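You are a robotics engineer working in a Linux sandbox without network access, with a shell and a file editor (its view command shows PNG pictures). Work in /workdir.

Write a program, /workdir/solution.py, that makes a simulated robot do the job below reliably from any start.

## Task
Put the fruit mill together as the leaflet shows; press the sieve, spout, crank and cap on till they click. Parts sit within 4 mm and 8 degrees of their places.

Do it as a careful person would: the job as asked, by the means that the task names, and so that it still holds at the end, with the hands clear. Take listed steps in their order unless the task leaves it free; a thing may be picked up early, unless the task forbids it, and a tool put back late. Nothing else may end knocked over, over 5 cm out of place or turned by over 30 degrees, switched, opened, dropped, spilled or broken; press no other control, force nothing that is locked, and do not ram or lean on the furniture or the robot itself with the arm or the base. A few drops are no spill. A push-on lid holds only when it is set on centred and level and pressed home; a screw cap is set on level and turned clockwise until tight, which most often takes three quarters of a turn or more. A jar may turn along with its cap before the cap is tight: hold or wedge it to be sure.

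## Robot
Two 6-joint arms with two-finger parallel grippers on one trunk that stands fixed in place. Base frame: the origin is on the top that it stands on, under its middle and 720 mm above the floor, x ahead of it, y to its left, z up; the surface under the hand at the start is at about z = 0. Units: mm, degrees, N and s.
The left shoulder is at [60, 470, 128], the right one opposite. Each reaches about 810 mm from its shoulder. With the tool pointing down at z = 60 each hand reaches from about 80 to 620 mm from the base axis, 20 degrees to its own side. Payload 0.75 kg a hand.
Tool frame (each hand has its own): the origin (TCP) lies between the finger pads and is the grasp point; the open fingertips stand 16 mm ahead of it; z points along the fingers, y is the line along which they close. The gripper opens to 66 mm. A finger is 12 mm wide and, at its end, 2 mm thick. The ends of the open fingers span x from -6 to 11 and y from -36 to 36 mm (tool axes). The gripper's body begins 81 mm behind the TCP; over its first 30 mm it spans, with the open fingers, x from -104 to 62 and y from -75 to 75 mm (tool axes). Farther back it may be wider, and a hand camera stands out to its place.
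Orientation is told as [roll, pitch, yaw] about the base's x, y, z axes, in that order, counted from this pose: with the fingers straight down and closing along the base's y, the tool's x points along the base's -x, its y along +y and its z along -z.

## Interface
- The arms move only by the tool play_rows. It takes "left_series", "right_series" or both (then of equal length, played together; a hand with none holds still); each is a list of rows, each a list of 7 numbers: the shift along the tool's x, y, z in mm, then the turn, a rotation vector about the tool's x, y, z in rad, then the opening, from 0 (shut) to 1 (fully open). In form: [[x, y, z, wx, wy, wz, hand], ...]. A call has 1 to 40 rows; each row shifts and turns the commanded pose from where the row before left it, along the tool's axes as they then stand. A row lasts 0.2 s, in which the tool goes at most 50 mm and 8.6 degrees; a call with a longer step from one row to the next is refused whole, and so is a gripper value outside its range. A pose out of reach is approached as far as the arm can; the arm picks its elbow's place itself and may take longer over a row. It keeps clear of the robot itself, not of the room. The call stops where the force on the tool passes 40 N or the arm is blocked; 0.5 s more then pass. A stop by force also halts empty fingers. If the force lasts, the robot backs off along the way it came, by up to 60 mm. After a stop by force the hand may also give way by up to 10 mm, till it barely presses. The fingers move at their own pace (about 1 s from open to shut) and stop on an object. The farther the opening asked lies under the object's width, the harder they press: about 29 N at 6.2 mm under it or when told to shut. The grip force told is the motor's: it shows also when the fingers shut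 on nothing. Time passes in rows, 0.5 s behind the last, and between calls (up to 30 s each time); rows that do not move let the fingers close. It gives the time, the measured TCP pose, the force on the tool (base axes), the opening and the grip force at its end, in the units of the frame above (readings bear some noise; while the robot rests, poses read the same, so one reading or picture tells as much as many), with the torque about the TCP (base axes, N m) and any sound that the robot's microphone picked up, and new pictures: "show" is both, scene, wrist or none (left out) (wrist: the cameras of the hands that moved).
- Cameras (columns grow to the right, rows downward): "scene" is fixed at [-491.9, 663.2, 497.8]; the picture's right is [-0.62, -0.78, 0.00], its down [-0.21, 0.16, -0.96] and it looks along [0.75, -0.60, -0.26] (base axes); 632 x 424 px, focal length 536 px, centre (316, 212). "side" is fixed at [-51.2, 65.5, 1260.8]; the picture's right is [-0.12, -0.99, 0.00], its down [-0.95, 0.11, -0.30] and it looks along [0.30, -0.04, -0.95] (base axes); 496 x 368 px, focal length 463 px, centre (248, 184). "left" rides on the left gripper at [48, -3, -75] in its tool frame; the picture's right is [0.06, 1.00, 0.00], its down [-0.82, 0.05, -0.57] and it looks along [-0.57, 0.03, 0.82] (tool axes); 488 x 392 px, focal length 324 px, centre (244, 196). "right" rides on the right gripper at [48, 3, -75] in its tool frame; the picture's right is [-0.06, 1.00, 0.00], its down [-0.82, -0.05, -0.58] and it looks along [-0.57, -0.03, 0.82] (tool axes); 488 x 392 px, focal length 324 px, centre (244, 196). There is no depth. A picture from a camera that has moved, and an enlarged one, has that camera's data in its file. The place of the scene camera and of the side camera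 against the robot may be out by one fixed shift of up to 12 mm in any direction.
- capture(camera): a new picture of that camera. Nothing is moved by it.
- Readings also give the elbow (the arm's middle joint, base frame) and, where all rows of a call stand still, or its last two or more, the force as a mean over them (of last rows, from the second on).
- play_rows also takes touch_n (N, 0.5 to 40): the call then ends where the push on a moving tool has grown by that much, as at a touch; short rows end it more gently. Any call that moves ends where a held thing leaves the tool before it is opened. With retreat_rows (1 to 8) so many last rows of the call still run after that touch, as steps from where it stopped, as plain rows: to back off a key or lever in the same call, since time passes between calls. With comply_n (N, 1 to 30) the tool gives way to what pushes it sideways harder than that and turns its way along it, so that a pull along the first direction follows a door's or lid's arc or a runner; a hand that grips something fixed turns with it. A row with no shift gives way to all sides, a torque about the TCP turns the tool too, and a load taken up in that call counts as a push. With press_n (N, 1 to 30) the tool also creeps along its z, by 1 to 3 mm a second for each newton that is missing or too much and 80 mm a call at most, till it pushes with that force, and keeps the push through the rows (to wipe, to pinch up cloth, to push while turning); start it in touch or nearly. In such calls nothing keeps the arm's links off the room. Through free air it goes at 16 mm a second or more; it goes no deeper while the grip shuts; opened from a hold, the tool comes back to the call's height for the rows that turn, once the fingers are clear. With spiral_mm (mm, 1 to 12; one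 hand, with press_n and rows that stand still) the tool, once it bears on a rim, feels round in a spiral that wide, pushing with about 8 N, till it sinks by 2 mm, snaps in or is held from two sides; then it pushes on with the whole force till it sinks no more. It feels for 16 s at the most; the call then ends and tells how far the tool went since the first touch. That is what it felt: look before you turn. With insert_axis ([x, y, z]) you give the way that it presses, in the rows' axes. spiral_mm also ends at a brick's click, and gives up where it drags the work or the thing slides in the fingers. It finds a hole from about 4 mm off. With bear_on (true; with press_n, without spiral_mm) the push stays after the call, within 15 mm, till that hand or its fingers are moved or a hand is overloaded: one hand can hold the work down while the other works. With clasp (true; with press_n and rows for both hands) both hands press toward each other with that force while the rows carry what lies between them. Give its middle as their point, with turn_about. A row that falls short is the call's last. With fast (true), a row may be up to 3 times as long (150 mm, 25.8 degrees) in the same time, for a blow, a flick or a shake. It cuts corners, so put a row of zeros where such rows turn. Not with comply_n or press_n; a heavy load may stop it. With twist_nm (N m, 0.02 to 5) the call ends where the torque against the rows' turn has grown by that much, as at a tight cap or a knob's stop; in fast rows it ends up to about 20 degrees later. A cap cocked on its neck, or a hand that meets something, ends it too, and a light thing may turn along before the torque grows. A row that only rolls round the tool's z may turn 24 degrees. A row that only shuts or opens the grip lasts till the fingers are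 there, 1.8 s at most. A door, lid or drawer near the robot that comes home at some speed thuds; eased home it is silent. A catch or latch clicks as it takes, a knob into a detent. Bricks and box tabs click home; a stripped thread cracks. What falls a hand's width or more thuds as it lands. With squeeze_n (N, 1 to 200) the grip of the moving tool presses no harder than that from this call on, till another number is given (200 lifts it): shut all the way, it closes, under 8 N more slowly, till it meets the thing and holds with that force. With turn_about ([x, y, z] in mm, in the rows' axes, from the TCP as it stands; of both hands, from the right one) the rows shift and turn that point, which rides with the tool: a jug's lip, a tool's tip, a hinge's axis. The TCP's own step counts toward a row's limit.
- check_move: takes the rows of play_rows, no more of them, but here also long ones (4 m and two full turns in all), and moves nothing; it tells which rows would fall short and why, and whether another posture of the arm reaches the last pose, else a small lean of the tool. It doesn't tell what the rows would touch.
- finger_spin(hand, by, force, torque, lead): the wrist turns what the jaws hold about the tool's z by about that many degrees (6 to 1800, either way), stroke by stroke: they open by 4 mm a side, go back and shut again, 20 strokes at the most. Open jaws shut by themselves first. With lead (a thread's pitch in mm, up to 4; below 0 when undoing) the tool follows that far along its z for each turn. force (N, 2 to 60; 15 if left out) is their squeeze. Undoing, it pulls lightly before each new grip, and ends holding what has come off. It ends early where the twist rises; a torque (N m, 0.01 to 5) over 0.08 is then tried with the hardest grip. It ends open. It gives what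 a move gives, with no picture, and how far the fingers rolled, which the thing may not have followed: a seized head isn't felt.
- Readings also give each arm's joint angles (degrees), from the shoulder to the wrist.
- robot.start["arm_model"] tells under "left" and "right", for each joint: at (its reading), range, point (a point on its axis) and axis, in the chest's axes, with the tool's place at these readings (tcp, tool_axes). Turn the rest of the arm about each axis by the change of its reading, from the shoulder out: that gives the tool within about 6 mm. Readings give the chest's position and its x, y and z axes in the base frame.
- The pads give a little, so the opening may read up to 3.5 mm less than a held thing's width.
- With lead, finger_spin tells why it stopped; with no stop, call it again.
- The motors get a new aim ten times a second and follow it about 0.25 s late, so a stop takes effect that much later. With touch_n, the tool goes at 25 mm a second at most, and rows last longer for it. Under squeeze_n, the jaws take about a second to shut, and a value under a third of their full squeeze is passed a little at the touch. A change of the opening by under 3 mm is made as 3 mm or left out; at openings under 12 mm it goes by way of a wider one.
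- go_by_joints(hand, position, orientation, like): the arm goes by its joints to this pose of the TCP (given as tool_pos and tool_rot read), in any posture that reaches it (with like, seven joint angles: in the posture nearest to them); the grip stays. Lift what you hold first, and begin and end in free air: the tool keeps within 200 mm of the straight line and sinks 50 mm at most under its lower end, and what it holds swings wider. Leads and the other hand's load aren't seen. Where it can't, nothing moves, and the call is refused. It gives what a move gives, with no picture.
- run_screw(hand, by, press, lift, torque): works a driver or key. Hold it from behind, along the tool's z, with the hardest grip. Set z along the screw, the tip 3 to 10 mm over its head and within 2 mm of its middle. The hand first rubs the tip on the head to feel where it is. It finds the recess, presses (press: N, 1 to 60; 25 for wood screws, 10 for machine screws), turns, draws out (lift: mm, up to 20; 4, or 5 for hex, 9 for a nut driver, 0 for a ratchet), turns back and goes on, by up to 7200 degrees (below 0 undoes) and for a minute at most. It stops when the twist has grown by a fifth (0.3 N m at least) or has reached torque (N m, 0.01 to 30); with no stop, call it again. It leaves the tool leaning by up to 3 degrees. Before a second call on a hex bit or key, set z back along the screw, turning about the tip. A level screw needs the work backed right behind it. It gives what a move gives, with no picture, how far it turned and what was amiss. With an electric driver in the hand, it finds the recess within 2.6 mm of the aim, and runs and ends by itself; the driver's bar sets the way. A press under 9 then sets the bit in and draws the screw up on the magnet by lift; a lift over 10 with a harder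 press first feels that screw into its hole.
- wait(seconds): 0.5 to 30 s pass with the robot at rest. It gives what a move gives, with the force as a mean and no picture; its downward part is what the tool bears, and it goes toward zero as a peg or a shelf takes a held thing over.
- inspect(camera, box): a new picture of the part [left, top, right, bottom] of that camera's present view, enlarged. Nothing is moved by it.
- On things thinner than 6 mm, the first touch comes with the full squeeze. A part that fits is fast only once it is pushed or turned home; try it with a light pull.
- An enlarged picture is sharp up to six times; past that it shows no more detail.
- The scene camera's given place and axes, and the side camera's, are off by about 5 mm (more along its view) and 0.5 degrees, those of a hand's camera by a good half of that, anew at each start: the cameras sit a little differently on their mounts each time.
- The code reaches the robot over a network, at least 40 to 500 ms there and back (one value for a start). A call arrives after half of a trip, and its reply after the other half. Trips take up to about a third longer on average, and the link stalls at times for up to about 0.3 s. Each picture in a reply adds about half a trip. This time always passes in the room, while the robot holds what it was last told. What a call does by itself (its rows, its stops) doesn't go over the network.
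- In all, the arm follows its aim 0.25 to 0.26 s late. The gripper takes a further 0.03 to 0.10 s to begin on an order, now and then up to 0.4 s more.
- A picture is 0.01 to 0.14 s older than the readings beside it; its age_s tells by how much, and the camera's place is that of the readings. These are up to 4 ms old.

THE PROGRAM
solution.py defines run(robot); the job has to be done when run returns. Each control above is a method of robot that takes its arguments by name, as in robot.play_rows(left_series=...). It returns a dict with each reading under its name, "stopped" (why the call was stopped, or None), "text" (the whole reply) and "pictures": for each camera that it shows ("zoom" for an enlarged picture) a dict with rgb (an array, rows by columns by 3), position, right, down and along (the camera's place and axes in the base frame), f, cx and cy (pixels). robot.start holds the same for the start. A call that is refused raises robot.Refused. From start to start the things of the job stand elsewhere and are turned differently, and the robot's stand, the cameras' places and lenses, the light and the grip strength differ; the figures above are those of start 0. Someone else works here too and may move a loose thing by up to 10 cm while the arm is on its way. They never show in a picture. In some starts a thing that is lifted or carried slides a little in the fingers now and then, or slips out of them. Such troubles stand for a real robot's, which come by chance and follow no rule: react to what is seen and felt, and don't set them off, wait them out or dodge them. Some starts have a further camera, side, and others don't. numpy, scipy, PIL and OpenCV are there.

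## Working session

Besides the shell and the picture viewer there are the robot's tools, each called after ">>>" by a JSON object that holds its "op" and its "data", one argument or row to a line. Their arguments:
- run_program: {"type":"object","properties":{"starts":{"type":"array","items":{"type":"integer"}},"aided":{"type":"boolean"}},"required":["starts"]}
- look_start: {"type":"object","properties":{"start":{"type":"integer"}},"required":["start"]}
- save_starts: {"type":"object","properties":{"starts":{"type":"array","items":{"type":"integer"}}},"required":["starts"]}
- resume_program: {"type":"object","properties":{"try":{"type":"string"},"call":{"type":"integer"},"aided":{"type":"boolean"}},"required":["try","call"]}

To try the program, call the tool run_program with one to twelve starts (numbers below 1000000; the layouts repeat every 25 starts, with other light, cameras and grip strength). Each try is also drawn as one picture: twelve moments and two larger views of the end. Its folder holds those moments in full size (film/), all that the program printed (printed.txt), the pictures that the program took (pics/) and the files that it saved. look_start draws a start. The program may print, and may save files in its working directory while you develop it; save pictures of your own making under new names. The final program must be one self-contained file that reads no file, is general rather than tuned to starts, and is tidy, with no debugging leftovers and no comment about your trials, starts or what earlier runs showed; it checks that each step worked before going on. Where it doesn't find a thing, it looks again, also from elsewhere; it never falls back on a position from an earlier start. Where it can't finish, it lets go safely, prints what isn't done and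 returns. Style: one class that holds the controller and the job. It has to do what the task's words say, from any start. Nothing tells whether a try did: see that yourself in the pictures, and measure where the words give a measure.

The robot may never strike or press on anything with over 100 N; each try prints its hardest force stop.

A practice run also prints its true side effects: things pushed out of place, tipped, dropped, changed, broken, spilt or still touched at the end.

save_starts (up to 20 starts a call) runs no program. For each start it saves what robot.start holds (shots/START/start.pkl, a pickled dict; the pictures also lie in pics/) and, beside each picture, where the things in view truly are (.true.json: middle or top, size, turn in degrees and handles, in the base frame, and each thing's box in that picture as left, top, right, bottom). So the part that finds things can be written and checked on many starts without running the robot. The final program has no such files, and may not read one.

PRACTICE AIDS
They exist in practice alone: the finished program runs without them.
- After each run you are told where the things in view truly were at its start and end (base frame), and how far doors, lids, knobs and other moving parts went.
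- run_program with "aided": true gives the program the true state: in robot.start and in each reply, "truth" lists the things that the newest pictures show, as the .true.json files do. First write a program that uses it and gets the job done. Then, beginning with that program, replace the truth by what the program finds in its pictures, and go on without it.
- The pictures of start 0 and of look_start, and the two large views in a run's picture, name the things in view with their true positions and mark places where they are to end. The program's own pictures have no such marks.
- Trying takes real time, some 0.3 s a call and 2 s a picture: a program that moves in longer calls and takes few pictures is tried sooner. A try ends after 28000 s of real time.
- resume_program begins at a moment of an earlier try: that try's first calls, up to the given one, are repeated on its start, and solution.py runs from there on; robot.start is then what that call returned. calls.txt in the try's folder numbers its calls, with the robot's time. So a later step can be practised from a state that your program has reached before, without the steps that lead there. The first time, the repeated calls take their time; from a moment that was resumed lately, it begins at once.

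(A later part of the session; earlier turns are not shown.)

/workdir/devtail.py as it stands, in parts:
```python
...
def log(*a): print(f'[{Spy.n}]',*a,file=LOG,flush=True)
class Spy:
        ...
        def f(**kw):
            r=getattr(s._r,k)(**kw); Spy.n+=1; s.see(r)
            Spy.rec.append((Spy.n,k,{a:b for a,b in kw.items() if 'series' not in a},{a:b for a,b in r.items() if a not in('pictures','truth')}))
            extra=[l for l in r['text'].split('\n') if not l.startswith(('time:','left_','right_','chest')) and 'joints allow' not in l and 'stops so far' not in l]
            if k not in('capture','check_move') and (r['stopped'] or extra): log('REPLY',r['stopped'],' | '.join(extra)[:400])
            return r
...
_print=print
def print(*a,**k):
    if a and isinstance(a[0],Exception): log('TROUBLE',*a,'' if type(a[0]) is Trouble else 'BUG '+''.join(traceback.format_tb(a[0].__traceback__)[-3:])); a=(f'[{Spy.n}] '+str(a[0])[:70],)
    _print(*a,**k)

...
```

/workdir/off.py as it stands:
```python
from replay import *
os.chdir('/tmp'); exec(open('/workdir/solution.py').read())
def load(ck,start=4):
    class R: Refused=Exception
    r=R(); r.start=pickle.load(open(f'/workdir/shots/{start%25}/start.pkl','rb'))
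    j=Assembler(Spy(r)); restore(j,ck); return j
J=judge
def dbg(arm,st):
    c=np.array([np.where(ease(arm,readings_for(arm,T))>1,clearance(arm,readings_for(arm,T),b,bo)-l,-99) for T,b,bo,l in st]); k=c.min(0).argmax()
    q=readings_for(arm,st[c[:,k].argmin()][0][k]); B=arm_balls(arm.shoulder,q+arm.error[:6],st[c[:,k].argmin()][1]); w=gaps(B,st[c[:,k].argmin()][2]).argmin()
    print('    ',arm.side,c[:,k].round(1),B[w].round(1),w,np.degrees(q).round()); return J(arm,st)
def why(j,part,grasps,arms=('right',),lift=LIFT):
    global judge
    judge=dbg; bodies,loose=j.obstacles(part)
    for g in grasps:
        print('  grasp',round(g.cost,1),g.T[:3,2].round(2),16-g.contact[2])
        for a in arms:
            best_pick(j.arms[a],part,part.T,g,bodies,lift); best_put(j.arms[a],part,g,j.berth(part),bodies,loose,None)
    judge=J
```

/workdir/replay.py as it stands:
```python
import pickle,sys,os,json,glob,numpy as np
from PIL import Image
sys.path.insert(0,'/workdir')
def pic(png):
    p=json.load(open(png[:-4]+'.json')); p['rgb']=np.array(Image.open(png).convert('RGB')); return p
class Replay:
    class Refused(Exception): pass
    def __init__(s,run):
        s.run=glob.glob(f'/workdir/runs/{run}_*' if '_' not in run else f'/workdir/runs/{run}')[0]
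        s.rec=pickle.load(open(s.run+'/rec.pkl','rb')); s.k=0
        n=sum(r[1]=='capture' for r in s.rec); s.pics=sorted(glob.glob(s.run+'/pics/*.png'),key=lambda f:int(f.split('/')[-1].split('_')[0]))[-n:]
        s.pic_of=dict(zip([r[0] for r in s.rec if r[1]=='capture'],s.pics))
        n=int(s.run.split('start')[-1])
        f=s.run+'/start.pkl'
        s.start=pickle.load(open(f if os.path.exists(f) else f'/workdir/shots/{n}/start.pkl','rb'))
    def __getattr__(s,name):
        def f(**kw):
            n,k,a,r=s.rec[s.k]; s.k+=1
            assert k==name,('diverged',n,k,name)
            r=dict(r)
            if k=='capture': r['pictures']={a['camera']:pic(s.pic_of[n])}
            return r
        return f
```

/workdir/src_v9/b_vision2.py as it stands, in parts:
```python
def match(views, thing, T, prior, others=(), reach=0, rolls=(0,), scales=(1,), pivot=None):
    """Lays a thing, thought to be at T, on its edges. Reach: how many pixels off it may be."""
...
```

View /workdir/pics/m.png

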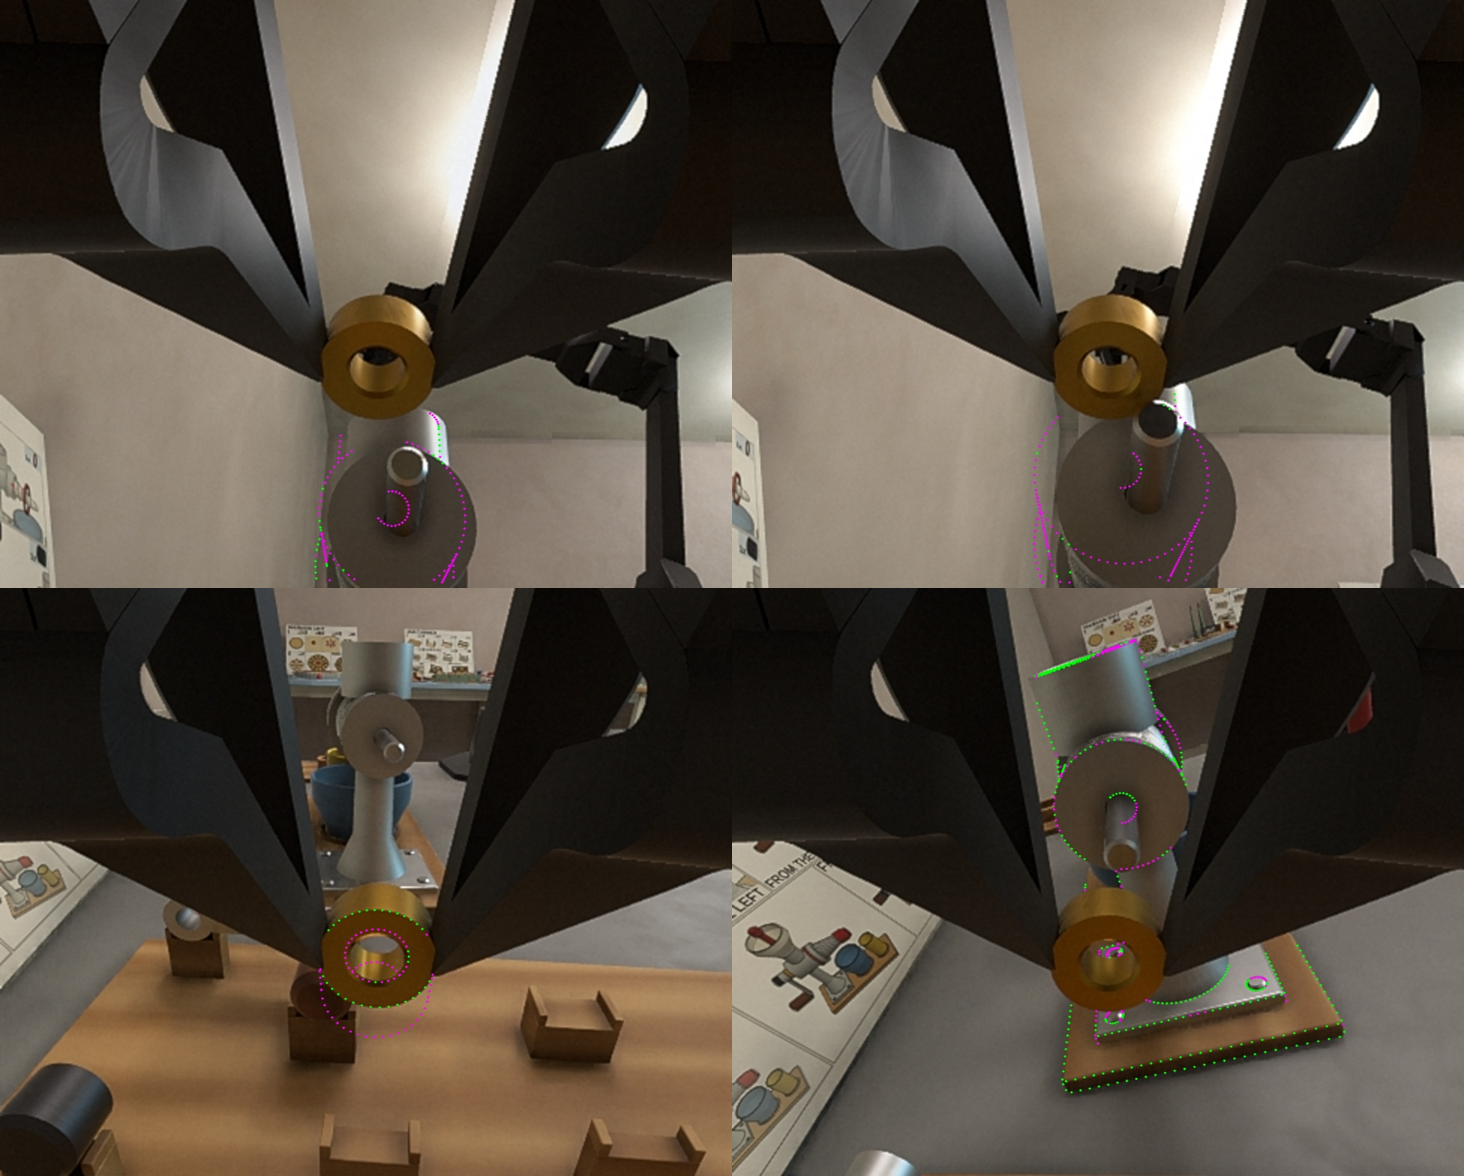

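```bash
cd /workdir && grep "^\[260\]" runs/073_start270/log.txt | paste - - | cut -c1-150; python3 - <<'E'
import glob,re,collections
D=collections.defaultdict(list); bad=[]
for run in sorted(glob.glob('runs/0[567]*')):
    try: L=open(run+'/log.txt').read().split('\n')
    except FileNotFoundError: continue
    for i,l in enumerate(L[:-1]):
        m=re.match(r'\[(\d+)\] +match (\w+) (\S+) (\d+)',l)
        t=re.match(r'\[(\d+)\] +tint (\w+) (\S+)',L[i+1])
        if m and t and float(m[3])>0.35 and int(m[4])>40:
            D[m[2]].append(float(t[3]))
            if float(t[3])<0.17: bad.append((run[5:],m[1],m[2],m[3],t[3]))
import numpy as np
for k,v in D.items(): print(k,len(v),np.percentile(v,[0,1,5,25,50]).round(2))
print(bad)
# failed mill matches in aims
n=0
for run in sorted(glob.glob('runs/0[567]*')):
    try: L=open(run+'/log.txt').read().split('\n')
    except FileNotFoundError: continue
    for i,l in enumerate(L):
        if 'to go' in l:
            c=l.split(']')[0]
            ms=[x for x in L[max(0,i-8):i] if x.startswith(c+']') and 'match mill' in x]
            if ms:
                n+=1; s=ms[0].split()
                if float(s[3])<0.2: print(run[5:],ms[0][:80],[x.split()[2:5] for x in L[max(0,i-8):i] if x.startswith(c+']') and 'match' in x and 'mill' not in x][-2:])
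print(n)
E
grep -n "collar" -A2 src/c_things.py
```

```text
[260]   match collar 0.47 88 [-0.1  0.2  0.2] [-0.   0.   0.1]	[260]   tint collar 0.16
[260]   match collar 0.47 88 [-0.1  0.2  0.2] [-0.   0.   0.1]	[260]   tint collar 0.16
[260]   match collar 0.48 86 [-0.1  0.1  0.1] [-11.5   1.8   0.1]	[260]   tint collar 0.15
[260]   match collar 0.24 90 [-0.2 -0.6  1.3] [ 3.6 -0.5  0.3]	[260]   tint collar 0.48
[260]   match collar 0.21 90 [0.5 4.1 3.8] [-0.3  0.   0. ]	[260]   tint collar 0.45
[260]   match collar 0.16 95 [ 0.2  2.5 -4.3] [-0.3  0.1  0.1]	[260]   tint collar 0.44
[260]   match collar 0.13 83 [-0.5 -2.8  2.6] [ 4.8 -0.8  0. ]	[260]   tint collar 0.65
[260]   match collar 0.07 68 [-0.4 -2.4  3.7] [ 5.4 -0.8  0. ]	[260]   tint collar 0.62
[260]   match collar 0.25 91 [ 0.2  2.3 -4. ] [ 6.4 -1.6  0.2]	[260]   tint collar 0.28
[260]   match collar 0.12 81 [ 0.4  3.5 -3.2] [-1.9  0.2 -0. ]	[260]   tint collar 0.4
cap 606 [0.36 0.42 0.49 0.59 0.72]
hopper 490 [1. 1. 1. 1. 1.]
pusher 694 [0.41 0.6  0.76 0.87 0.92]
crank 738 [0.59 0.78 0.82 0.91 1.  ]
bowl 574 [0.57 0.67 0.77 0.96 0.98]
cup 650 [0.34 0.44 0.54 0.7  0.81]
auger 224 [1. 1. 1. 1. 1.]
seal 415 [0.56 0.68 0.78 0.86 0.92]
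sieve 519 [0.47 0.72 0.77 0.87 0.94]
spout 715 [0.73 0.82 0.89 0.93 0.95]
collar 659 [0.04 0.16 0.34 0.43 0.48]
[('057_start213', '278', 'collar', '0.43', '0.16'), ('057_start213', '278', 'collar', '0.43', '0.16'), ('057_start213', '278', 'collar', '0.43', '0.16'), ('060_start245', '262', 'collar', '0.5', '0.04'), ('060_start246', '261', 'collar', '0.51', '0.1'), ('073_start270', '260', 'collar', '0.47', '0.16'), ('073_start270', '260', 'collar', '0.47', '0.16'), ('073_start270', '260', 'collar', '0.48', '0.15')]
051_start153 [441]   match mill 0.0 0 [ 0. -0.  0.] [0. 0. 0.] [['pusher', '0.5', '207'], ['hopper', '0.54', '264']]
051_start153 [443]   match mill 0.0 0 [ 0. -0.  0.] [0. 0. 0.] [['pusher', '0.49', '207'], ['hopper', '0.53', '248']]
051_start153 [448]   match mill 0.0 0 [ 0. -0.  0.] [0. 0. 0.] [['pusher', '0.49', '207'], ['hopper', '0.52', '233']]
053_start158 [361]   match mill 0.0 0 [0. 0. 0.] [0. 0. 0.] [['hopper', '0.36', '107']]
053_start158 [364]   match mill 0.0 0 [0. 0. 0.] [0. 0. 0.] [['hopper', '0.4', '106']]
053_start158 [369]   match mill 0.0 0 [0. 0. 0.] [0. 0. 0.] [['hopper', '0.4', '108']]
053_start158 [387]   match mill 0.0 0 [0. 0. 0.] [0. 0. 0.] [['pusher', '0.46', '202'], ['hopper', '0.51', '248']]
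053_start158 [390]   match mill 0.0 0 [0. 0. 0.] [0. 0. 0.] [['pusher', '0.48', '202'], ['hopper', '0.5', '228']]
053_start158 [396]   match mill 0.0 0 [0. 0. 0.] [0. 0. 0.] [['pusher', '0.47', '202'], ['hopper', '0.48', '213']]
053_start159 [367]   match mill 0.0 0 [ 0. -0. -0.] [0. 0. 0.] [['hopper', '0.47', '130']]
053_start159 [388]   match mill 0.0 0 [ 0. -0. -0.] [0. 0. 0.] [['pusher', '0.49', '203'], ['hopper', '0.53', '251']]
053_start159 [391]   match mill 0.0 0 [ 0. -0. -0.] [0. 0. 0.] [['pusher', '0.48', '203'], ['hopper', '0.51', '226']]
053_start159 [394]   match mill 0.0 0 [ 0. -0. -0.] [0. 0. 0.] [['pusher', '0.47', '203'], ['hopper', '0.49', '208']]
053_start162 [340]   match mill 0.0 0 [0. 0. 0.] [0. 0. 0.] [['hopper', '0.37', '184']]
053_start162 [344]   match mill 0.0 0 [0. 0. 0.] [0. 0. 0.] [['hopper', '0.41', '185']]
053_start162 [350]   match mill 0.0 0 [0. 0. 0.] [0. 0. 0.] [['hopper', '0.4', '188']]
053_start162 [368]   match mill 0.0 0 [0. 0. 0.] [0. 0. 0.] [['pusher', '0.54', '121'], ['hopper', '0.49', '106']]
053_start162 [370]   match mill 0.0 0 [0. 0. 0.] [0. 0. 0.] [['pusher', '0.53', '120'], ['hopper', '0.57', '125']]
053_start162 [374]   match mill 0.0 0 [0. 0. 0.] [0. 0. 0.] [['pusher', '0.53', '121'], ['hopper', '0.63', '158']]
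053_start168 [409]   match mill 0.0 0 [0. 0. 0.] [0. 0. 0.] [['pusher', '0.48', '209'], ['hopper', '0.54', '278']]
053_start168 [411]   match mill 0.0 0 [0. 0. 0.] [0. 0. 0.] [['pusher', '0.48', '210'], ['hopper', '0.54', '260']]
053_start168 [416]   match mill 0.0 0 [0. 0. 0.] [0. 0. 0.] [['pusher', '0.48', '210'], ['hopper', '0.53', '242']]
053_start178 [423]   match mill 0.0 0 [ 0.  0. -0.] [0. 0. 0.] [['pusher', '0.46', '205'], ['hopper', '0.51', '253']]
053_start178 [425]   match mill 0.0 0 [ 0.  0. -0.] [0. 0. 0.] [['pusher', '0.46', '204'], ['hopper', '0.51', '232']]
053_start178 [431]   match mill 0.0 0 [ 0.  0. -0.] [0. 0. 0.] [['pusher', '0.46', '202'], ['hopper', '0.47', '216']]
055_start203 [367]   match mill 0.0 0 [0. 0. 0.] [0. 0. 0.] [['pusher', '0.43', '208'], ['hopper', '0.54', '267']]
055_start203 [369]   match mill 0.0 0 [0. 0. 0.] [0. 0. 0.] [['pusher', '0.42', '208'], ['hopper', '0.55', '250']]
055_start203 [372]   match mill 0.0 0 [0. 0. 0.] [0. 0. 0.] [['pusher', '0.4', '208'], ['hopper', '0.54', '230']]
055_start204 [423]   match mill 0.0 0 [-0.  0.  0.] [0. 0. 0.] [['pusher', '0.52', '216'], ['hopper', '0.54', '277']]
055_start204 [427]   match mill 0.0 0 [-0.  0.  0.] [0. 0. 0.] [['pusher', '0.53', '217'], ['hopper', '0.53', '257']]
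055_start204 [431]   match mill 0.0 0 [-0.  0.  0.] [0. 0. 0.] [['pusher', '0.52', '217'], ['hopper', '0.53', '234']]
055_start206 [414]   match mill 0.0 0 [ 0. -0.  0.] [0. 0. 0.] [['pusher', '0.4', '201'], ['hopper', '0.56', '242']]
055_start206 [416]   match mill 0.0 0 [ 0. -0.  0.] [0. 0. 0.] [['pusher', '0.4', '201'], ['hopper', '0.55', '223']]
055_start206 [422]   match mill 0.0 0 [ 0. -0.  0.] [0. 0. 0.] [['pusher', '0.39', '201'], ['hopper', '0.54', '209']]
055_start208 [360]   match mill 0.0 0 [-0. -0.  0.] [0. 0. 0.] [['hopper', '0.42', '148']]
055_start208 [364]   match mill 0.0 0 [-0. -0.  0.] [0. 0. 0.] [['hopper', '0.44', '148']]
055_start208 [367]   match mill 0.0 0 [-0. -0.  0.] [0. 0. 0.] [['hopper', '0.42', '148']]
055_start208 [385]   match mill 0.0 0 [-0. -0.  0.] [0. 0. 0.] [['pusher', '0.42', '212'], ['hopper', '0.54', '278']]
055_start208 [387]   match mill 0.0 0 [-0. -0.  0.] [0. 0. 0.] [['pusher', '0.42', '212'], ['hopper', '0.53', '259']]
055_start208 [393]   match mill 0.0 0 [-0. -0.  0.] [0. 0. 0.] [['pusher', '0.41', '212'], ['hopper', '0.52', '238']]
055_start209 [425]   match mill 0.0 0 [ 0.  0. -0.] [0. 0. 0.] [['pusher', '0.45', '198'], ['hopper', '0.55', '246']]
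055_start209 [427]   match mill 0.0 0 [ 0.  0. -0.] [0. 0. 0.] [['pusher', '0.43', '198'], ['hopper', '0.55', '232']]
055_start209 [433]   match mill 0.0 0 [ 0.  0. -0.] [0. 0. 0.] [['pusher', '0.42', '198'], ['hopper', '0.55', '214']]
057_start211 [377]   match mill 0.0 0 [0. 0. 0.] [0. 0. 0.] [['pusher', '0.41', '214'], ['hopper', '0.46', '254']]
057_start211 [380]   match mill 0.0 0 [0. 0. 0.] [0. 0. 0.] [['pusher', '0.37', '214'], ['hopper', '0.33', '191']]
057_start211 [386]   match mill 0.0 0 [0. 0. 0.] [0. 0. 0.] [['pusher', '0.36', '216'], ['hopper', '0.38', '214']]
057_start213 [431]   match mill 0.0 0 [ 0.  0. -0.] [0. 0. 0.] [['pusher', '0.42', '205'], ['hopper', '0.55', '245']]
057_start213 [434]   match mill 0.0 0 [ 0.  0. -0.] [0. 0. 0.] [['pusher', '0.4', '206'], ['hopper', '0.38', '172']]
057_start213 [437]   match mill 0.0 0 [ 0.  0. -0.] [0. 0. 0.] [['pusher', '0.41', '206'], ['hopper', '0.41', '191']]
057_start214 [502]   match mill 0.0 0 [0. 0. 0.] [0. 0. 0.] [['pusher', '0.46', '212'], ['hopper', '0.53', '293']]
057_start214 [504]   match mill 0.0 0 [0. 0. 0.] [0. 0. 0.] [['pusher', '0.43', '212'], ['hopper', '0.43', '207']]
057_start214 [507]   match mill 0.0 0 [0. 0. 0.] [0. 0. 0.] [['pusher', '0.43', '212'], ['hopper', '0.42', '219']]
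057_start215 [100]   match mill 0.0 0 [-0.  0. -0.] [0. 0. 0.] [['bowl', '0.22', '67']]
057_start215 [107]   match mill 0.0 0 [-0.  0. -0.] [0. 0. 0.] [['bowl', '0.24', '66']]
057_start215 [474]   match mill 0.0 0 [-0. -0. -0.] [0. 0. 0.] [['pusher', '0.4', '142'], ['hopper', '0.15', '206']]
057_start215 [518]   match mill 0.0 0 [-0. -0. -0.] [0. 0. 0.] [['pusher', '0.5', '118'], ['hopper', '0.53', '227']]
057_start216 [449]   match mill 0.0 0 [ 0.  0. -0.] [0. 0. 0.] [['pusher', '0.39', '210'], ['hopper', '0.32', '181']]
057_start216 [454]   match mill 0.0 0 [ 0.  0. -0.] [0. 0. 0.] [['pusher', '0.37', '211'], ['hopper', '0.15', '203']]
057_start216 [471]   match mill 0.0 0 [ 0.  0. -0.] [0. 0. 0.] [['pusher', '0.36', '209'], ['hopper', '0.32', '217']]
058_start219 [106]   match mill 0.0 0 [ 0.  0. -0.] [0. 0. 0.] [['bowl', '0.51', '90']]
058_start219 [109]   match mill 0.0 0 [ 0.  0. -0.] [0. 0. 0.] [['bowl', '0.51', '90']]
058_start222 [564]   match mill 0.0 0 [0. 0. 0.] [0. 0. 0.] [['pusher', '0.49', '207'], ['hopper', '0.54', '294']]
058_start222 [567]   match mill 0.0 0 [0. 0. 0.] [0. 0. 0.] [['pusher', '0.46', '206'], ['hopper', '0.39', '224']]
058_start222 [570]   match mill 0.0 0 [0. 0. 0.] [0. 0. 0.] [['pusher', '0.46', '207'], ['hopper', '0.43', '238']]
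058_start222 [576]   match mill 0.0 0 [0. 0. 0.] [0. 0. 0.] [['pusher', '0.46', '207'], ['hopper', '0.42', '240']]
058_start222 [593]   match mill 0.0 0 [0. 0. 0.] [0. 0. 0.] [['pusher', '0.46', '206'], ['hopper', '0.15', '251']]
058_start223 [546]   match mill 0.0 0 [-0. -0. -0.] [0. 0. 0.] [['pusher', '0.45', '211'], ['hopper', '0.53', '274']]
058_start223 [548]   match mill 0.0 0 [-0. -0. -0.] [0. 0. 0.] [['pusher', '0.43', '212'], ['hopper', '0.39', '195']]
058_start223 [551]   match mill 0.0 0 [-0. -0. -0.] [0. 0. 0.] [['pusher', '0.41', '212'], ['hopper', '0.43', '215']]
060_start224 [485]   match mill 0.0 0 [-0. -0.  0.] [0. 0. 0.] [['pusher', '0.42', '199'], ['hopper', '0.58', '254']]
060_start224 [487]   match mill 0.0 0 [-0. -0.  0.] [0. 0. 0.] [['pusher', '0.4', '199'], ['hopper', '0.44', '189']]
060_start224 [490]   match mill 0.0 0 [-0. -0.  0.] [0. 0. 0.] [['pusher', '0.41', '199'], ['hopper', '0.44', '204']]
060_start242 [384]   match mill 0.0 0 [-0.  0.  0.] [0. 0. 0.] [['pusher', '0.4', '209'], ['hopper', '0.54', '244']]
060_start242 [386]   match mill 0.0 0 [-0.  0.  0.] [0. 0. 0.] [['pusher', '0.37', '209'], ['hopper', '0.41', '170']]
060_start242 [390]   match mill 0.0 0 [-0.  0.  0.] [0. 0. 0.] [['pusher', '0.36', '212'], ['hopper', '0.41', '191']]
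060_start244 [115]   match mill 0.17 274 [-1.7 -0.3  0.9] [ 0.2 -0.  -0.4] [['cup', '0.49', '225']]
060_start244 [133]   match mill 0.16 204 [-0.4  0.5 -1.4] [ 0.3 -0.  -0.1] [['cup', '0.46', '234']]
060_start244 [138]   match mill 0.18 249 [-1.8 -0.2  1. ] [ 0.2 -0.  -0.4] [['cup', '0.5', '214']]
060_start244 [157]   match mill 0.14 169 [-0.7  0.5 -0.6] [ 0.1  0.1 -0.1] [['cup', '0.5', '239']]
060_start244 [507]   match mill 0.0 0 [0. 0. 0.] [0. 0. 0.] [['pusher', '0.46', '206'], ['hopper', '0.46', '258']]
060_start244 [510]   match mill 0.0 0 [0. 0. 0.] [0. 0. 0.] [['pusher', '0.42', '206'], ['hopper', '0.34', '192']]
060_start244 [513]   match mill 0.0 0 [0. 0. 0.] [0. 0. 0.] [['pusher', '0.44', '207'], ['hopper', '0.4', '213']]
060_start244 [517]   match mill 0.0 0 [0. 0. 0.] [0. 0. 0.] [['pusher', '0.42', '208'], ['hopper', '0.39', '213']]
060_start245 [412]   match mill 0.0 0 [ 0. -0. -0.] [0. 0. 0.] [['pusher', '0.37', '211'], ['hopper', '0.48', '265']]
060_start245 [415]   match mill 0.0 0 [ 0. -0. -0.] [0. 0. 0.] [['pusher', '0.36', '212'], ['hopper', '0.37', '206']]
060_start245 [418]   match mill 0.0 0 [ 0. -0. -0.] [0. 0. 0.] [['pusher', '0.35', '213'], ['hopper', '0.38', '213']]
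060_start246 [382]   match mill 0.0 0 [0. 0. 0.] [0. 0. 0.] [['hopper', '0.46', '107']]
060_start246 [384]   match mill 0.0 0 [0. 0. 0.] [0. 0. 0.] [['hopper', '0.47', '107']]
060_start246 [389]   match mill 0.0 0 [0. 0. 0.] [0. 0. 0.] [['hopper', '0.48', '108']]
060_start246 [411]   match mill 0.0 0 [0. 0. 0.] [0. 0. 0.] [['pusher', '0.42', '208'], ['hopper', '0.5', '262']]
060_start246 [414]   match mill 0.0 0 [0. 0. 0.] [0. 0. 0.] [['pusher', '0.37', '210'], ['hopper', '0.36', '188']]
060_start246 [419]   match mill 0.0 0 [0. 0. 0.] [0. 0. 0.] [['pusher', '0.36', '210'], ['hopper', '0.39', '207']]
060_start247 [436]   match mill 0.0 0 [ 0. -0.  0.] [0. 0. 0.] [['pusher', '0.43', '212'], ['hopper', '0.53', '257']]
060_start247 [438]   match mill 0.0 0 [ 0. -0.  0.] [0. 0. 0.] [['pusher', '0.41', '212'], ['hopper', '0.38', '179']]
060_start247 [443]   match mill 0.0 0 [ 0. -0.  0.] [0. 0. 0.] [['pusher', '0.37', '213'], ['hopper', '0.42', '201']]
061_start225 [424]   match mill 0.0 0 [ 0. -0.  0.] [0. 0. 0.] [['pusher', '0.5', '207'], ['hopper', '0.53', '268']]
061_start225 [430]   match mill 0.0 0 [ 0. -0.  0.] [0. 0. 0.] [['pusher', '0.49', '207'], ['hopper', '0.39', '198']]
061_start225 [433]   match mill 0.0 0 [ 0. -0.  0.] [0. 0. 0.] [['pusher', '0.49', '207'], ['hopper', '0.43', '211']]
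061_start227 [591]   match mill 0.0 0 [-0. -0. -0.] [0. 0. 0.] [['pusher', '0.48', '212'], ['hopper', '0.39', '194']]
061_start227 [597]   match mill 0.0 0 [-0. -0. -0.] [0. 0. 0.] [['pusher', '0.48', '212'], ['hopper', '0.41', '213']]
061_start228 [419]   match mill 0.0 0 [-0.  0.  0.] [0. 0. 0.] [['pusher', '0.46', '201'], ['hopper', '0.53', '235']]
061_start228 [421]   match mill 0.0 0 [-0.  0.  0.] [0. 0. 0.] [['pusher', '0.44', '201'], ['hopper', '0.38', '184']]
061_start228 [426]   match mill 0.0 0 [-0.  0.  0.] [0. 0. 0.] [['pusher', '0.43', '202'], ['hopper', '0.4', '193']]
061_start229 [410]   match mill 0.0 0 [ 0.  0. -0.] [0. 0. 0.] [['pusher', '0.43', '209'], ['hopper', '0.45', '264']]
061_start229 [412]   match mill 0.0 0 [ 0.  0. -0.] [0. 0. 0.] [['pusher', '0.41', '210'], ['hopper', '0.34', '183']]
061_start229 [415]   match mill 0.0 0 [ 0.  0. -0.] [0. 0. 0.] [['pusher', '0.39', '210'], ['hopper', '0.38', '204']]
061_start229 [430]   match mill 0.0 0 [ 0.  0. -0.] [0. 0. 0.] [['pusher', '0.42', '204'], ['hopper', '0.39', '207']]
061_start230 [71]   match mill 0.0 0 [ 0.  0. -0.] [0. 0. 0.] [['bowl', '0.43', '106']]
064_start231 [419]   match mill 0.0 0 [ 0.  0. -0.] [0. 0. 0.] [['pusher', '0.41', '220'], ['hopper', '0.51', '284']]
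064_start231 [422]   match mill 0.0 0 [ 0.  0. -0.] [0. 0. 0.] [['pusher', '0.38', '220'], ['hopper', '0.4', '209']]
064_start231 [425]   match mill 0.0 0 [ 0.  0. -0.] [0. 0. 0.] [['pusher', '0.38', '220'], ['hopper', '0.41', '221']]
064_start232 [467]   match mill 0.0 0 [ 0.  0. -0.] [0. 0. 0.] [['pusher', '0.45', '215'], ['hopper', '0.49', '260']]
064_start232 [469]   match mill 0.0 0 [ 0.  0. -0.] [0. 0. 0.] [['pusher', '0.42', '215'], ['hopper', '0.34', '195']]
064_start232 [472]   match mill 0.0 0 [ 0.  0. -0.] [0. 0. 0.] [['pusher', '0.41', '215'], ['hopper', '0.36', '208']]
064_start233 [372]   match mill 0.0 0 [0. 0. 0.] [0. 0. 0.] [['hopper', '0.46', '136']]
064_start233 [378]   match mill 0.0 0 [0. 0. 0.] [0. 0. 0.] [['hopper', '0.44', '141']]
064_start233 [396]   match mill 0.0 0 [0. 0. 0.] [0. 0. 0.] [['pusher', '0.49', '217'], ['hopper', '0.49', '266']]
064_start233 [398]   match mill 0.0 0 [0. 0. 0.] [0. 0. 0.] [['pusher', '0.49', '217'], ['hopper', '0.27', '193']]
064_start233 [402]   match mill 0.0 0 [0. 0. 0.] [0. 0. 0.] [['pusher', '0.47', '217'], ['hopper', '0.19', '203']]
064_start234 [377]   match mill 0.0 0 [ 0. -0.  0.] [0. 0. 0.] [['pusher', '0.48', '213'], ['hopper', '0.52', '266']]
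064_start234 [379]   match mill 0.0 0 [ 0. -0.  0.] [0. 0. 0.] [['pusher', '0.46', '213'], ['hopper', '0.37', '193']]
064_start234 [385]   match mill 0.0 0 [ 0. -0.  0.] [0. 0. 0.] [['pusher', '0.44', '213'], ['hopper', '0.4', '208']]
064_start236 [398]   match mill 0.0 0 [-0. -0. -0.] [0. 0. 0.] [['pusher', '0.48', '209'], ['hopper', '0.47', '221']]
064_start236 [403]   match mill 0.0 0 [-0. -0. -0.] [0. 0. 0.] [['pusher', '0.42', '210'], ['hopper', '0.37', '175']]
064_start236 [407]   match mill 0.0 0 [-0. -0. -0.] [0. 0. 0.] [['pusher', '0.45', '211'], ['hopper', '0.4', '193']]
065_start237 [350]   match mill 0.0 0 [ 0. -0.  0.] [0. 0. 0.] [['hopper', '0.38', '175']]
065_start237 [353]   match mill 0.0 0 [ 0. -0.  0.] [0. 0. 0.] [['hopper', '0.4', '175']]
065_start237 [359]   match mill 0.0 0 [ 0. -0.  0.] [0. 0. 0.] [['hopper', '0.4', '174']]
065_start237 [383]   match mill 0.0 0 [ 0. -0.  0.] [0. 0. 0.] [['pusher', '0.51', '130'], ['hopper', '0.57', '219']]
065_start237 [389]   match mill 0.0 0 [ 0. -0.  0.] [0. 0. 0.] [['pusher', '0.5', '130'], ['hopper', '0.52', '232']]
065_start237 [406]   match mill 0.0 0 [ 0. -0.  0.] [0. 0. 0.] [['pusher', '0.39', '210'], ['hopper', '0.41', '231']]
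065_start238 [394]   match mill 0.0 0 [-0.  0.  0.] [0. 0. 0.] [['pusher', '0.35', '206'], ['hopper', '0.49', '259']]
065_start238 [396]   match mill 0.0 0 [-0.  0.  0.] [0. 0. 0.] [['pusher', '0.32', '207'], ['hopper', '0.38', '184']]
065_start238 [399]   match mill 0.0 0 [-0.  0.  0.] [0. 0. 0.] [['pusher', '0.3', '209'], ['hopper', '0.37', '200']]
065_start239 [391]   match mill 0.0 0 [ 0. -0.  0.] [0. 0. 0.] [['pusher', '0.39', '215'], ['hopper', '0.51', '272']]
065_start239 [395]   match mill 0.0 0 [ 0. -0.  0.] [0. 0. 0.] [['pusher', '0.35', '216'], ['hopper', '0.37', '194']]
065_start239 [400]   match mill 0.0 0 [ 0. -0.  0.] [0. 0. 0.] [['pusher', '0.34', '217'], ['hopper', '0.4', '215']]
065_start241 [402]   match mill 0.0 0 [ 0.  0. -0.] [0. 0. 0.] [['pusher', '0.43', '219'], ['hopper', '0.48', '224']]
065_start243 [498]   match mill 0.0 0 [0. 0. 0.] [0. 0. 0.] [['pusher', '0.48', '218'], ['hopper', '0.54', '276']]
065_start243 [501]   match mill 0.0 0 [0. 0. 0.] [0. 0. 0.] [['pusher', '0.48', '218'], ['hopper', '0.39', '206']]
065_start243 [505]   match mill 0.0 0 [0. 0. 0.] [0. 0. 0.] [['pusher', '0.47', '218'], ['hopper', '0.43', '217']]
066_start243 [407]   match mill 0.0 0 [ 0.  0. -0.] [0. 0. 0.] [['pusher', '0.48', '208'], ['hopper', '0.53', '274']]
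066_start243 [410]   match mill 0.0 0 [ 0.  0. -0.] [0. 0. 0.] [['pusher', '0.52', '208'], ['hopper', '0.38', '205']]
066_start243 [413]   match mill 0.0 0 [ 0.  0. -0.] [0. 0. 0.] [['pusher', '0.49', '206'], ['hopper', '0.43', '219']]
066_start248 [417]   match mill 0.0 0 [0. 0. 0.] [0. 0. 0.] [['pusher', '0.37', '198'], ['hopper', '0.51', '233']]
066_start248 [419]   match mill 0.0 0 [0. 0. 0.] [0. 0. 0.] [['pusher', '0.32', '197'], ['hopper', '0.35', '164']]
066_start248 [422]   match mill 0.0 0 [0. 0. 0.] [0. 0. 0.] [['pusher', '0.32', '199'], ['hopper', '0.4', '189']]
066_start250 [390]   match mill 0.0 0 [0. 0. 0.] [0. 0. 0.] [['pusher', '0.49', '208'], ['hopper', '0.54', '255']]
066_start250 [393]   match mill 0.0 0 [0. 0. 0.] [0. 0. 0.] [['pusher', '0.46', '208'], ['hopper', '0.4', '179']]
066_start250 [396]   match mill 0.0 0 [0. 0. 0.] [0. 0. 0.] [['pusher', '0.45', '209'], ['hopper', '0.43', '202']]
066_start252 [427]   match mill 0.0 0 [ 0.  0. -0.] [0. 0. 0.] [['pusher', '0.42', '214'], ['hopper', '0.45', '190']]
066_start252 [431]   match mill 0.0 0 [ 0.  0. -0.] [0. 0. 0.] [['pusher', '0.41', '212'], ['hopper', '0.47', '207']]
068_start249 [409]   match mill 0.0 0 [ 0. -0.  0.] [0. 0. 0.] [['pusher', '0.46', '215'], ['hopper', '0.57', '257']]
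068_start249 [412]   match mill 0.0 0 [ 0. -0.  0.] [0. 0. 0.] [['pusher', '0.45', '216'], ['hopper', '0.41', '202']]
068_start249 [418]   match mill 0.0 0 [ 0. -0.  0.] [0. 0. 0.] [['pusher', '0.42', '216'], ['hopper', '0.42', '204']]
068_start253 [418]   match mill 0.0 0 [0. 0. 0.] [0. 0. 0.] [['pusher', '0.48', '211'], ['hopper', '0.53', '278']]
068_start253 [420]   match mill 0.0 0 [0. 0. 0.] [0. 0. 0.] [['pusher', '0.41', '209'], ['hopper', '0.38', '203']]
068_start253 [423]   match mill 0.0 0 [0. 0. 0.] [0. 0. 0.] [['pusher', '0.41', '209'], ['hopper', '0.41', '217']]
068_start254 [412]   match mill 0.0 0 [0. 0. 0.] [0. 0. 0.] [['pusher', '0.47', '211'], ['hopper', '0.55', '302']]
068_start254 [414]   match mill 0.0 0 [0. 0. 0.] [0. 0. 0.] [['pusher', '0.46', '211'], ['hopper', '0.41', '216']]
068_start254 [420]   match mill 0.0 0 [0. 0. 0.] [0. 0. 0.] [['pusher', '0.44', '211'], ['hopper', '0.41', '232']]
068_start254 [435]   match mill 0.0 0 [0. 0. 0.] [0. 0. 0.] [['pusher', '0.44', '213'], ['hopper', '0.45', '231']]
068_start256 [374]   match mill 0.0 0 [0. 0. 0.] [0. 0. 0.] [['pusher', '0.42', '198'], ['hopper', '0.51', '242']]
068_start256 [377]   match mill 0.0 0 [0. 0. 0.] [0. 0. 0.] [['pusher', '0.4', '198'], ['hopper', '0.31', '173']]
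068_start256 [380]   match mill 0.0 0 [0. 0. 0.] [0. 0. 0.] [['pusher', '0.41', '197'], ['hopper', '0.14', '193']]
068_start257 [417]   match mill 0.0 0 [ 0.  0. -0.] [0. 0. 0.] [['pusher', '0.45', '217'], ['hopper', '0.54', '312']]
068_start257 [420]   match mill 0.0 0 [ 0.  0. -0.] [0. 0. 0.] [['pusher', '0.43', '217'], ['hopper', '0.41', '234']]
068_start257 [423]   match mill 0.0 0 [ 0.  0. -0.] [0. 0. 0.] [['pusher', '0.43', '217'], ['hopper', '0.41', '233']]
069_start258 [384]   match mill 0.0 0 [0. 0. 0.] [0. 0. 0.] [['hopper', '0.44', '120']]
069_start258 [387]   match mill 0.0 0 [0. 0. 0.] [0. 0. 0.] [['hopper', '0.45', '119']]
069_start258 [392]   match mill 0.0 0 [0. 0. 0.] [0. 0. 0.] [['hopper', '0.46', '119']]
069_start258 [411]   match mill 0.0 0 [0. 0. 0.] [0. 0. 0.] [['pusher', '0.5', '213'], ['hopper', '0.52', '261']]
069_start258 [413]   match mill 0.0 0 [0. 0. 0.] [0. 0. 0.] [['pusher', '0.51', '213'], ['hopper', '0.09', '194']]
069_start258 [419]   match mill 0.0 0 [0. 0. 0.] [0. 0. 0.] [['pusher', '0.49', '214'], ['hopper', '0.41', '209']]
069_start259 [385]   match mill 0.0 0 [ 0.  0. -0.] [0. 0. 0.] [['pusher', '0.4', '213'], ['hopper', '0.46', '264']]
069_start259 [387]   match mill 0.0 0 [ 0.  0. -0.] [0. 0. 0.] [['pusher', '0.36', '212'], ['hopper', '0.35', '188']]
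069_start259 [390]   match mill 0.0 0 [ 0.  0. -0.] [0. 0. 0.] [['pusher', '0.35', '216'], ['hopper', '0.4', '209']]
069_start259 [407]   match mill 0.0 0 [ 0.  0. -0.] [0. 0. 0.] [['pusher', '0.39', '203'], ['hopper', '0.34', '211']]
069_start261 [383]   match mill 0.0 0 [0. 0. 0.] [0. 0. 0.] [['pusher', '0.42', '214'], ['hopper', '0.46', '294']]
069_start261 [386]   match mill 0.0 0 [0. 0. 0.] [0. 0. 0.] [['pusher', '0.4', '213'], ['hopper', '0.34', '214']]
069_start261 [392]   match mill 0.0 0 [0. 0. 0.] [0. 0. 0.] [['pusher', '0.43', '214'], ['hopper', '0.39', '231']]
069_start261 [407]   match mill 0.0 0 [0. 0. 0.] [0. 0. 0.] [['pusher', '0.4', '209'], ['hopper', '0.41', '234']]
069_start262 [378]   match mill 0.0 0 [0. 0. 0.] [0. 0. 0.] [['hopper', '0.39', '132']]
069_start262 [381]   match mill 0.0 0 [0. 0. 0.] [0. 0. 0.] [['hopper', '0.43', '133']]
069_start262 [384]   match mill 0.0 0 [0. 0. 0.] [0. 0. 0.] [['hopper', '0.43', '133']]
069_start262 [405]   match mill 0.0 0 [0. 0. 0.] [0. 0. 0.] [['pusher', '0.45', '142'], ['hopper', '0.59', '210']]
069_start262 [408]   match mill 0.0 0 [0. 0. 0.] [0. 0. 0.] [['pusher', '0.44', '143'], ['hopper', '0.55', '228']]
069_start263 [378]   match mill 0.0 0 [ 0. -0.  0.] [0. 0. 0.] [['pusher', '0.5', '209'], ['hopper', '0.54', '261']]
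069_start263 [380]   match mill 0.0 0 [ 0. -0.  0.] [0. 0. 0.] [['pusher', '0.51', '211'], ['hopper', '0.39', '181']]
069_start263 [383]   match mill 0.0 0 [ 0. -0.  0.] [0. 0. 0.] [['pusher', '0.49', '211'], ['hopper', '0.37', '200']]
071_start264 [448]   match mill 0.0 0 [ 0.  0. -0.] [0. 0. 0.] [['pusher', '0.48', '208'], ['hopper', '0.5', '277']]
071_start264 [450]   match mill 0.0 0 [ 0.  0. -0.] [0. 0. 0.] [['pusher', '0.46', '207'], ['hopper', '0.35', '193']]
071_start264 [453]   match mill 0.0 0 [ 0.  0. -0.] [0. 0. 0.] [['pusher', '0.46', '206'], ['hopper', '0.27', '209']]
071_start264 [459]   match mill 0.0 0 [ 0.  0. -0.] [0. 0. 0.] [['pusher', '0.47', '207'], ['hopper', '0.38', '208']]
071_start264 [499]   match mill 0.0 0 [ 0.  0. -0.] [0. 0. 0.] [['pusher', '0.47', '207'], ['hopper', '0.44', '219']]
071_start266 [481]   match mill 0.0 0 [-0.  0. -0.] [0. 0. 0.] [['pusher', '0.38', '215'], ['hopper', '0.39', '193']]
071_start266 [487]   match mill 0.0 0 [-0.  0. -0.] [0. 0. 0.] [['pusher', '0.38', '214'], ['hopper', '0.21', '207']]
071_start266 [522]   match mill 0.0 0 [-0.  0. -0.] [0. 0. 0.] [['pusher', '0.34', '200'], ['hopper', '0.39', '219']]
071_start267 [78]   match mill 0.0 0 [ 0. -0.  0.] [0. 0. 0.] [['bowl', '0.37', '76']]
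071_start267 [417]   match mill 0.0 0 [ 0. -0. -0.] [0. 0. 0.] [['pusher', '0.43', '199'], ['hopper', '0.2', '238']]
071_start267 [419]   match mill 0.0 0 [ 0. -0. -0.] [0. 0. 0.] [['pusher', '0.4', '199'], ['hopper', '0.4', '172']]
071_start267 [422]   match mill 0.0 0 [ 0. -0. -0.] [0. 0. 0.] [['pusher', '0.4', '202'], ['hopper', '0.19', '186']]
071_start268 [438]   match mill 0.0 0 [0. 0. 0.] [0. 0. 0.] [['pusher', '0.48', '216'], ['hopper', '0.56', '288']]
071_start268 [441]   match mill 0.0 0 [0. 0. 0.] [0. 0. 0.] [['pusher', '0.45', '216'], ['hopper', '0.41', '206']]
071_start268 [444]   match mill 0.0 0 [0. 0. 0.] [0. 0. 0.] [['pusher', '0.43', '216'], ['hopper', '0.43', '220']]
072_start265 [352]   match mill 0.17 211 [ 0.4 -0.  -0.6] [-0.   0.1 -0.1] [['sieve', '0.5', '107']]
073_start269 [439]   match mill 0.0 0 [ 0. -0.  0.] [0. 0. 0.] [['pusher', '0.43', '202'], ['hopper', '0.55', '228']]
073_start269 [442]   match mill 0.0 0 [ 0. -0.  0.] [0. 0. 0.] [['pusher', '0.39', '202'], ['hopper', '0.39', '167']]
073_start269 [448]   match mill 0.0 0 [ 0. -0.  0.] [0. 0. 0.] [['pusher', '0.39', '202'], ['hopper', '0.32', '186']]
073_start270 [264]   match mill 0.11 134 [-6.4 -0.8 -2. ] [ 0.  -0.  -0.2] [['collar', '0.27', '104'], ['auger', '0.09', '48']]
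073_start270 [268]   match mill 0.07 153 [-2.6  0.3  1. ] [-0.  -0.  -0.1] [['collar', '0.25', '103'], ['auger', '0.0', '0']]
073_start270 [271]   match mill 0.07 149 [-3.   0.5  0.9] [-0.   0.  -0.1] [['collar', '0.25', '102'], ['auger', '0.04', '26']]
073_start270 [609]   match mill 0.0 0 [ 0. -0.  0.] [0. 0. 0.] [['pusher', '0.44', '208'], ['hopper', '0.54', '277']]
073_start270 [612]   match mill 0.0 0 [ 0. -0.  0.] [0. 0. 0.] [['pusher', '0.44', '209'], ['hopper', '0.42', '215']]
073_start270 [618]   match mill 0.0 0 [ 0. -0.  0.] [0. 0. 0.] [['pusher', '0.44', '209'], ['hopper', '0.42', '221']]
073_start271 [470]   match mill 0.0 0 [ 0. -0.  0.] [0. 0. 0.] [['pusher', '0.41', '207'], ['hopper', '0.51', '270']]
073_start271 [472]   match mill 0.0 0 [ 0. -0.  0.] [0. 0. 0.] [['pusher', '0.38', '209'], ['hopper', '0.39', '200']]
073_start271 [477]   match mill 0.0 0 [ 0. -0.  0.] [0. 0. 0.] [['pusher', '0.36', '209'], ['hopper', '0.4', '209']]
073_start272 [423]   match mill 0.0 0 [ 0. -0.  0.] [0. 0. 0.] [['pusher', '0.48', '217'], ['hopper', '0.53', '284']]
073_start272 [426]   match mill 0.0 0 [ 0. -0.  0.] [0. 0. 0.] [['pusher', '0.49', '216'], ['hopper', '0.36', '206']]
073_start272 [430]   match mill 0.0 0 [ 0. -0.  0.] [0. 0. 0.] [['pusher', '0.48', '217'], ['hopper', '0.41', '212']]
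073_start273 [405]   match mill 0.0 0 [ 0. -0. -0.] [0. 0. 0.] [['pusher', '0.42', '213'], ['hopper', '0.5', '276']]
073_start273 [408]   match mill 0.0 0 [ 0. -0. -0.] [0. 0. 0.] [['pusher', '0.4', '213'], ['hopper', '0.37', '205']]
073_start273 [411]   match mill 0.0 0 [ 0. -0. -0.] [0. 0. 0.] [['pusher', '0.37', '213'], ['hopper', '0.4', '217']]
073_start274 [391]   match mill 0.0 0 [ 0. -0. -0.] [0. 0. 0.] [['pusher', '0.45', '210'], ['hopper', '0.5', '258']]
073_start274 [394]   match mill 0.0 0 [ 0. -0. -0.] [0. 0. 0.] [['pusher', '0.42', '210'], ['hopper', '0.35', '195']]
073_start274 [397]   match mill 0.0 0 [ 0. -0. -0.] [0. 0. 0.] [['pusher', '0.43', '210'], ['hopper', '0.39', '215']]
2930
121:        make_thing('collar', [sleeve(11.7, 6.4, 0, 12.2)], dict(brass=band(8.5, [6])), place=on_axis(-40.4),
122-                   cradle=in_rack(-26.2, 27.5)),
123-        make_thing('crank', [sleeve(11, 5.4, 0, 14.1), block((8, 66.7), (-6.8, 6.8), (1, 7), fillet=0.5, spacing=2.7),
```

```bash
cd /workdir && cat > t61.py <<'E'
exec(open('/workdir/off.py').read())
import glob,re
from PIL import Image
out=[]
for run in sorted(glob.glob('/workdir/runs/0[67][0-9]_*')):
    try: L=open(run+'/log.txt').read().split('\n'); ck=pickle.load(open(run+'/ck_survey.pkl','rb'))[1]; rec=pickle.load(open(run+'/rec.pkl','rb'))
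    except Exception: continue
    caps=[x for x in rec if x[1]=='capture']
    fs=sorted((f for f in glob.glob(run+'/pics/*.png') if not f.split('/')[-1].startswith('000')),key=lambda f:int(f.split('/')[-1].split('_')[0]))[-len(caps):]
    F={x[0]:(f,x[2]['camera']) for x,f in zip(caps,fs)}
    held=False;seen=set()
    for i,l in enumerate(L[:-1]):
        if 'grip 0 -> 2' in l: held=True
        elif 'grip' in l: held=False
        m=re.match(r'\[(\d+)\] +match collar (\S+)',l); t=re.match(r'\[(\d+)\] +tint collar (\S+)',L[i+1])
        if held and m and t and float(m[2])>0.4 and int(m[1]) in F and m[1] not in seen and len(seen)<3:
            seen.add(m[1]); f,cam=F[int(m[1])]
            im=cv2.GaussianBlur(np.array(Image.open(f).convert('RGB'),np.float32),(0,0),1)
            x=np.log(im+8)-ck['tones'][cam]; h,w=x.shape[:2]
            yy,xx=np.mgrid[:h,:w]; r=np.hypot(xx-236,yy-146); sel=(r>22)&(r<30)
            a,b=(x[...,0]-x[...,1])[sel],(x[...,2]-x[...,1])[sel]
            out.append((float(t[2]),np.median(a),np.median(b),run[14:],m[1],cam))
out.sort()
for o in out[:8]+out[8::12]: _print('%.2f %.2f %.2f'%o[:3],*o[3:])
a=np.array([o[1:3] for o in out if o[5]=='left']); _print(np.percentile(a,[0,5,25,50,75,95,100],axis=0).T)
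E
python3 t61.py
```

```text
0.04 0.46 -1.42 060_start245 262 left
0.10 0.50 -1.64 060_start246 261 left
0.16 0.49 -1.62 073_start270 260 left
0.18 0.47 -1.61 073_start270 452 left
0.18 0.48 -1.52 073_start271 289 left
0.21 0.31 -1.00 071_start265 267 left
0.22 0.46 -1.44 068_start257 269 left
0.23 0.42 -1.39 060_start245 264 left
0.23 0.47 -1.51 060_start245 266 left
0.37 0.35 -1.04 073_start272 247 right
0.40 0.45 -1.43 073_start271 291 left
0.42 0.43 -1.34 068_start257 271 left
0.44 0.46 -1.61 064_start235 308 left
0.45 0.48 -1.57 068_start249 262 left
0.47 0.50 -1.67 073_start273 258 right
0.49 0.31 -1.09 066_start250 245 left
0.51 0.25 -0.85 071_start266 341 left
0.53 0.25 -0.83 071_start285 317 left
0.54 0.26 -0.87 069_start263 246 left
0.58 0.50 -1.62 073_start273 262 right
[[ 0.2   0.25  0.27  0.32  0.43  0.48  0.51]
 [-1.73 -1.62 -1.42 -1.02 -0.85 -0.81 -0.61]]
```

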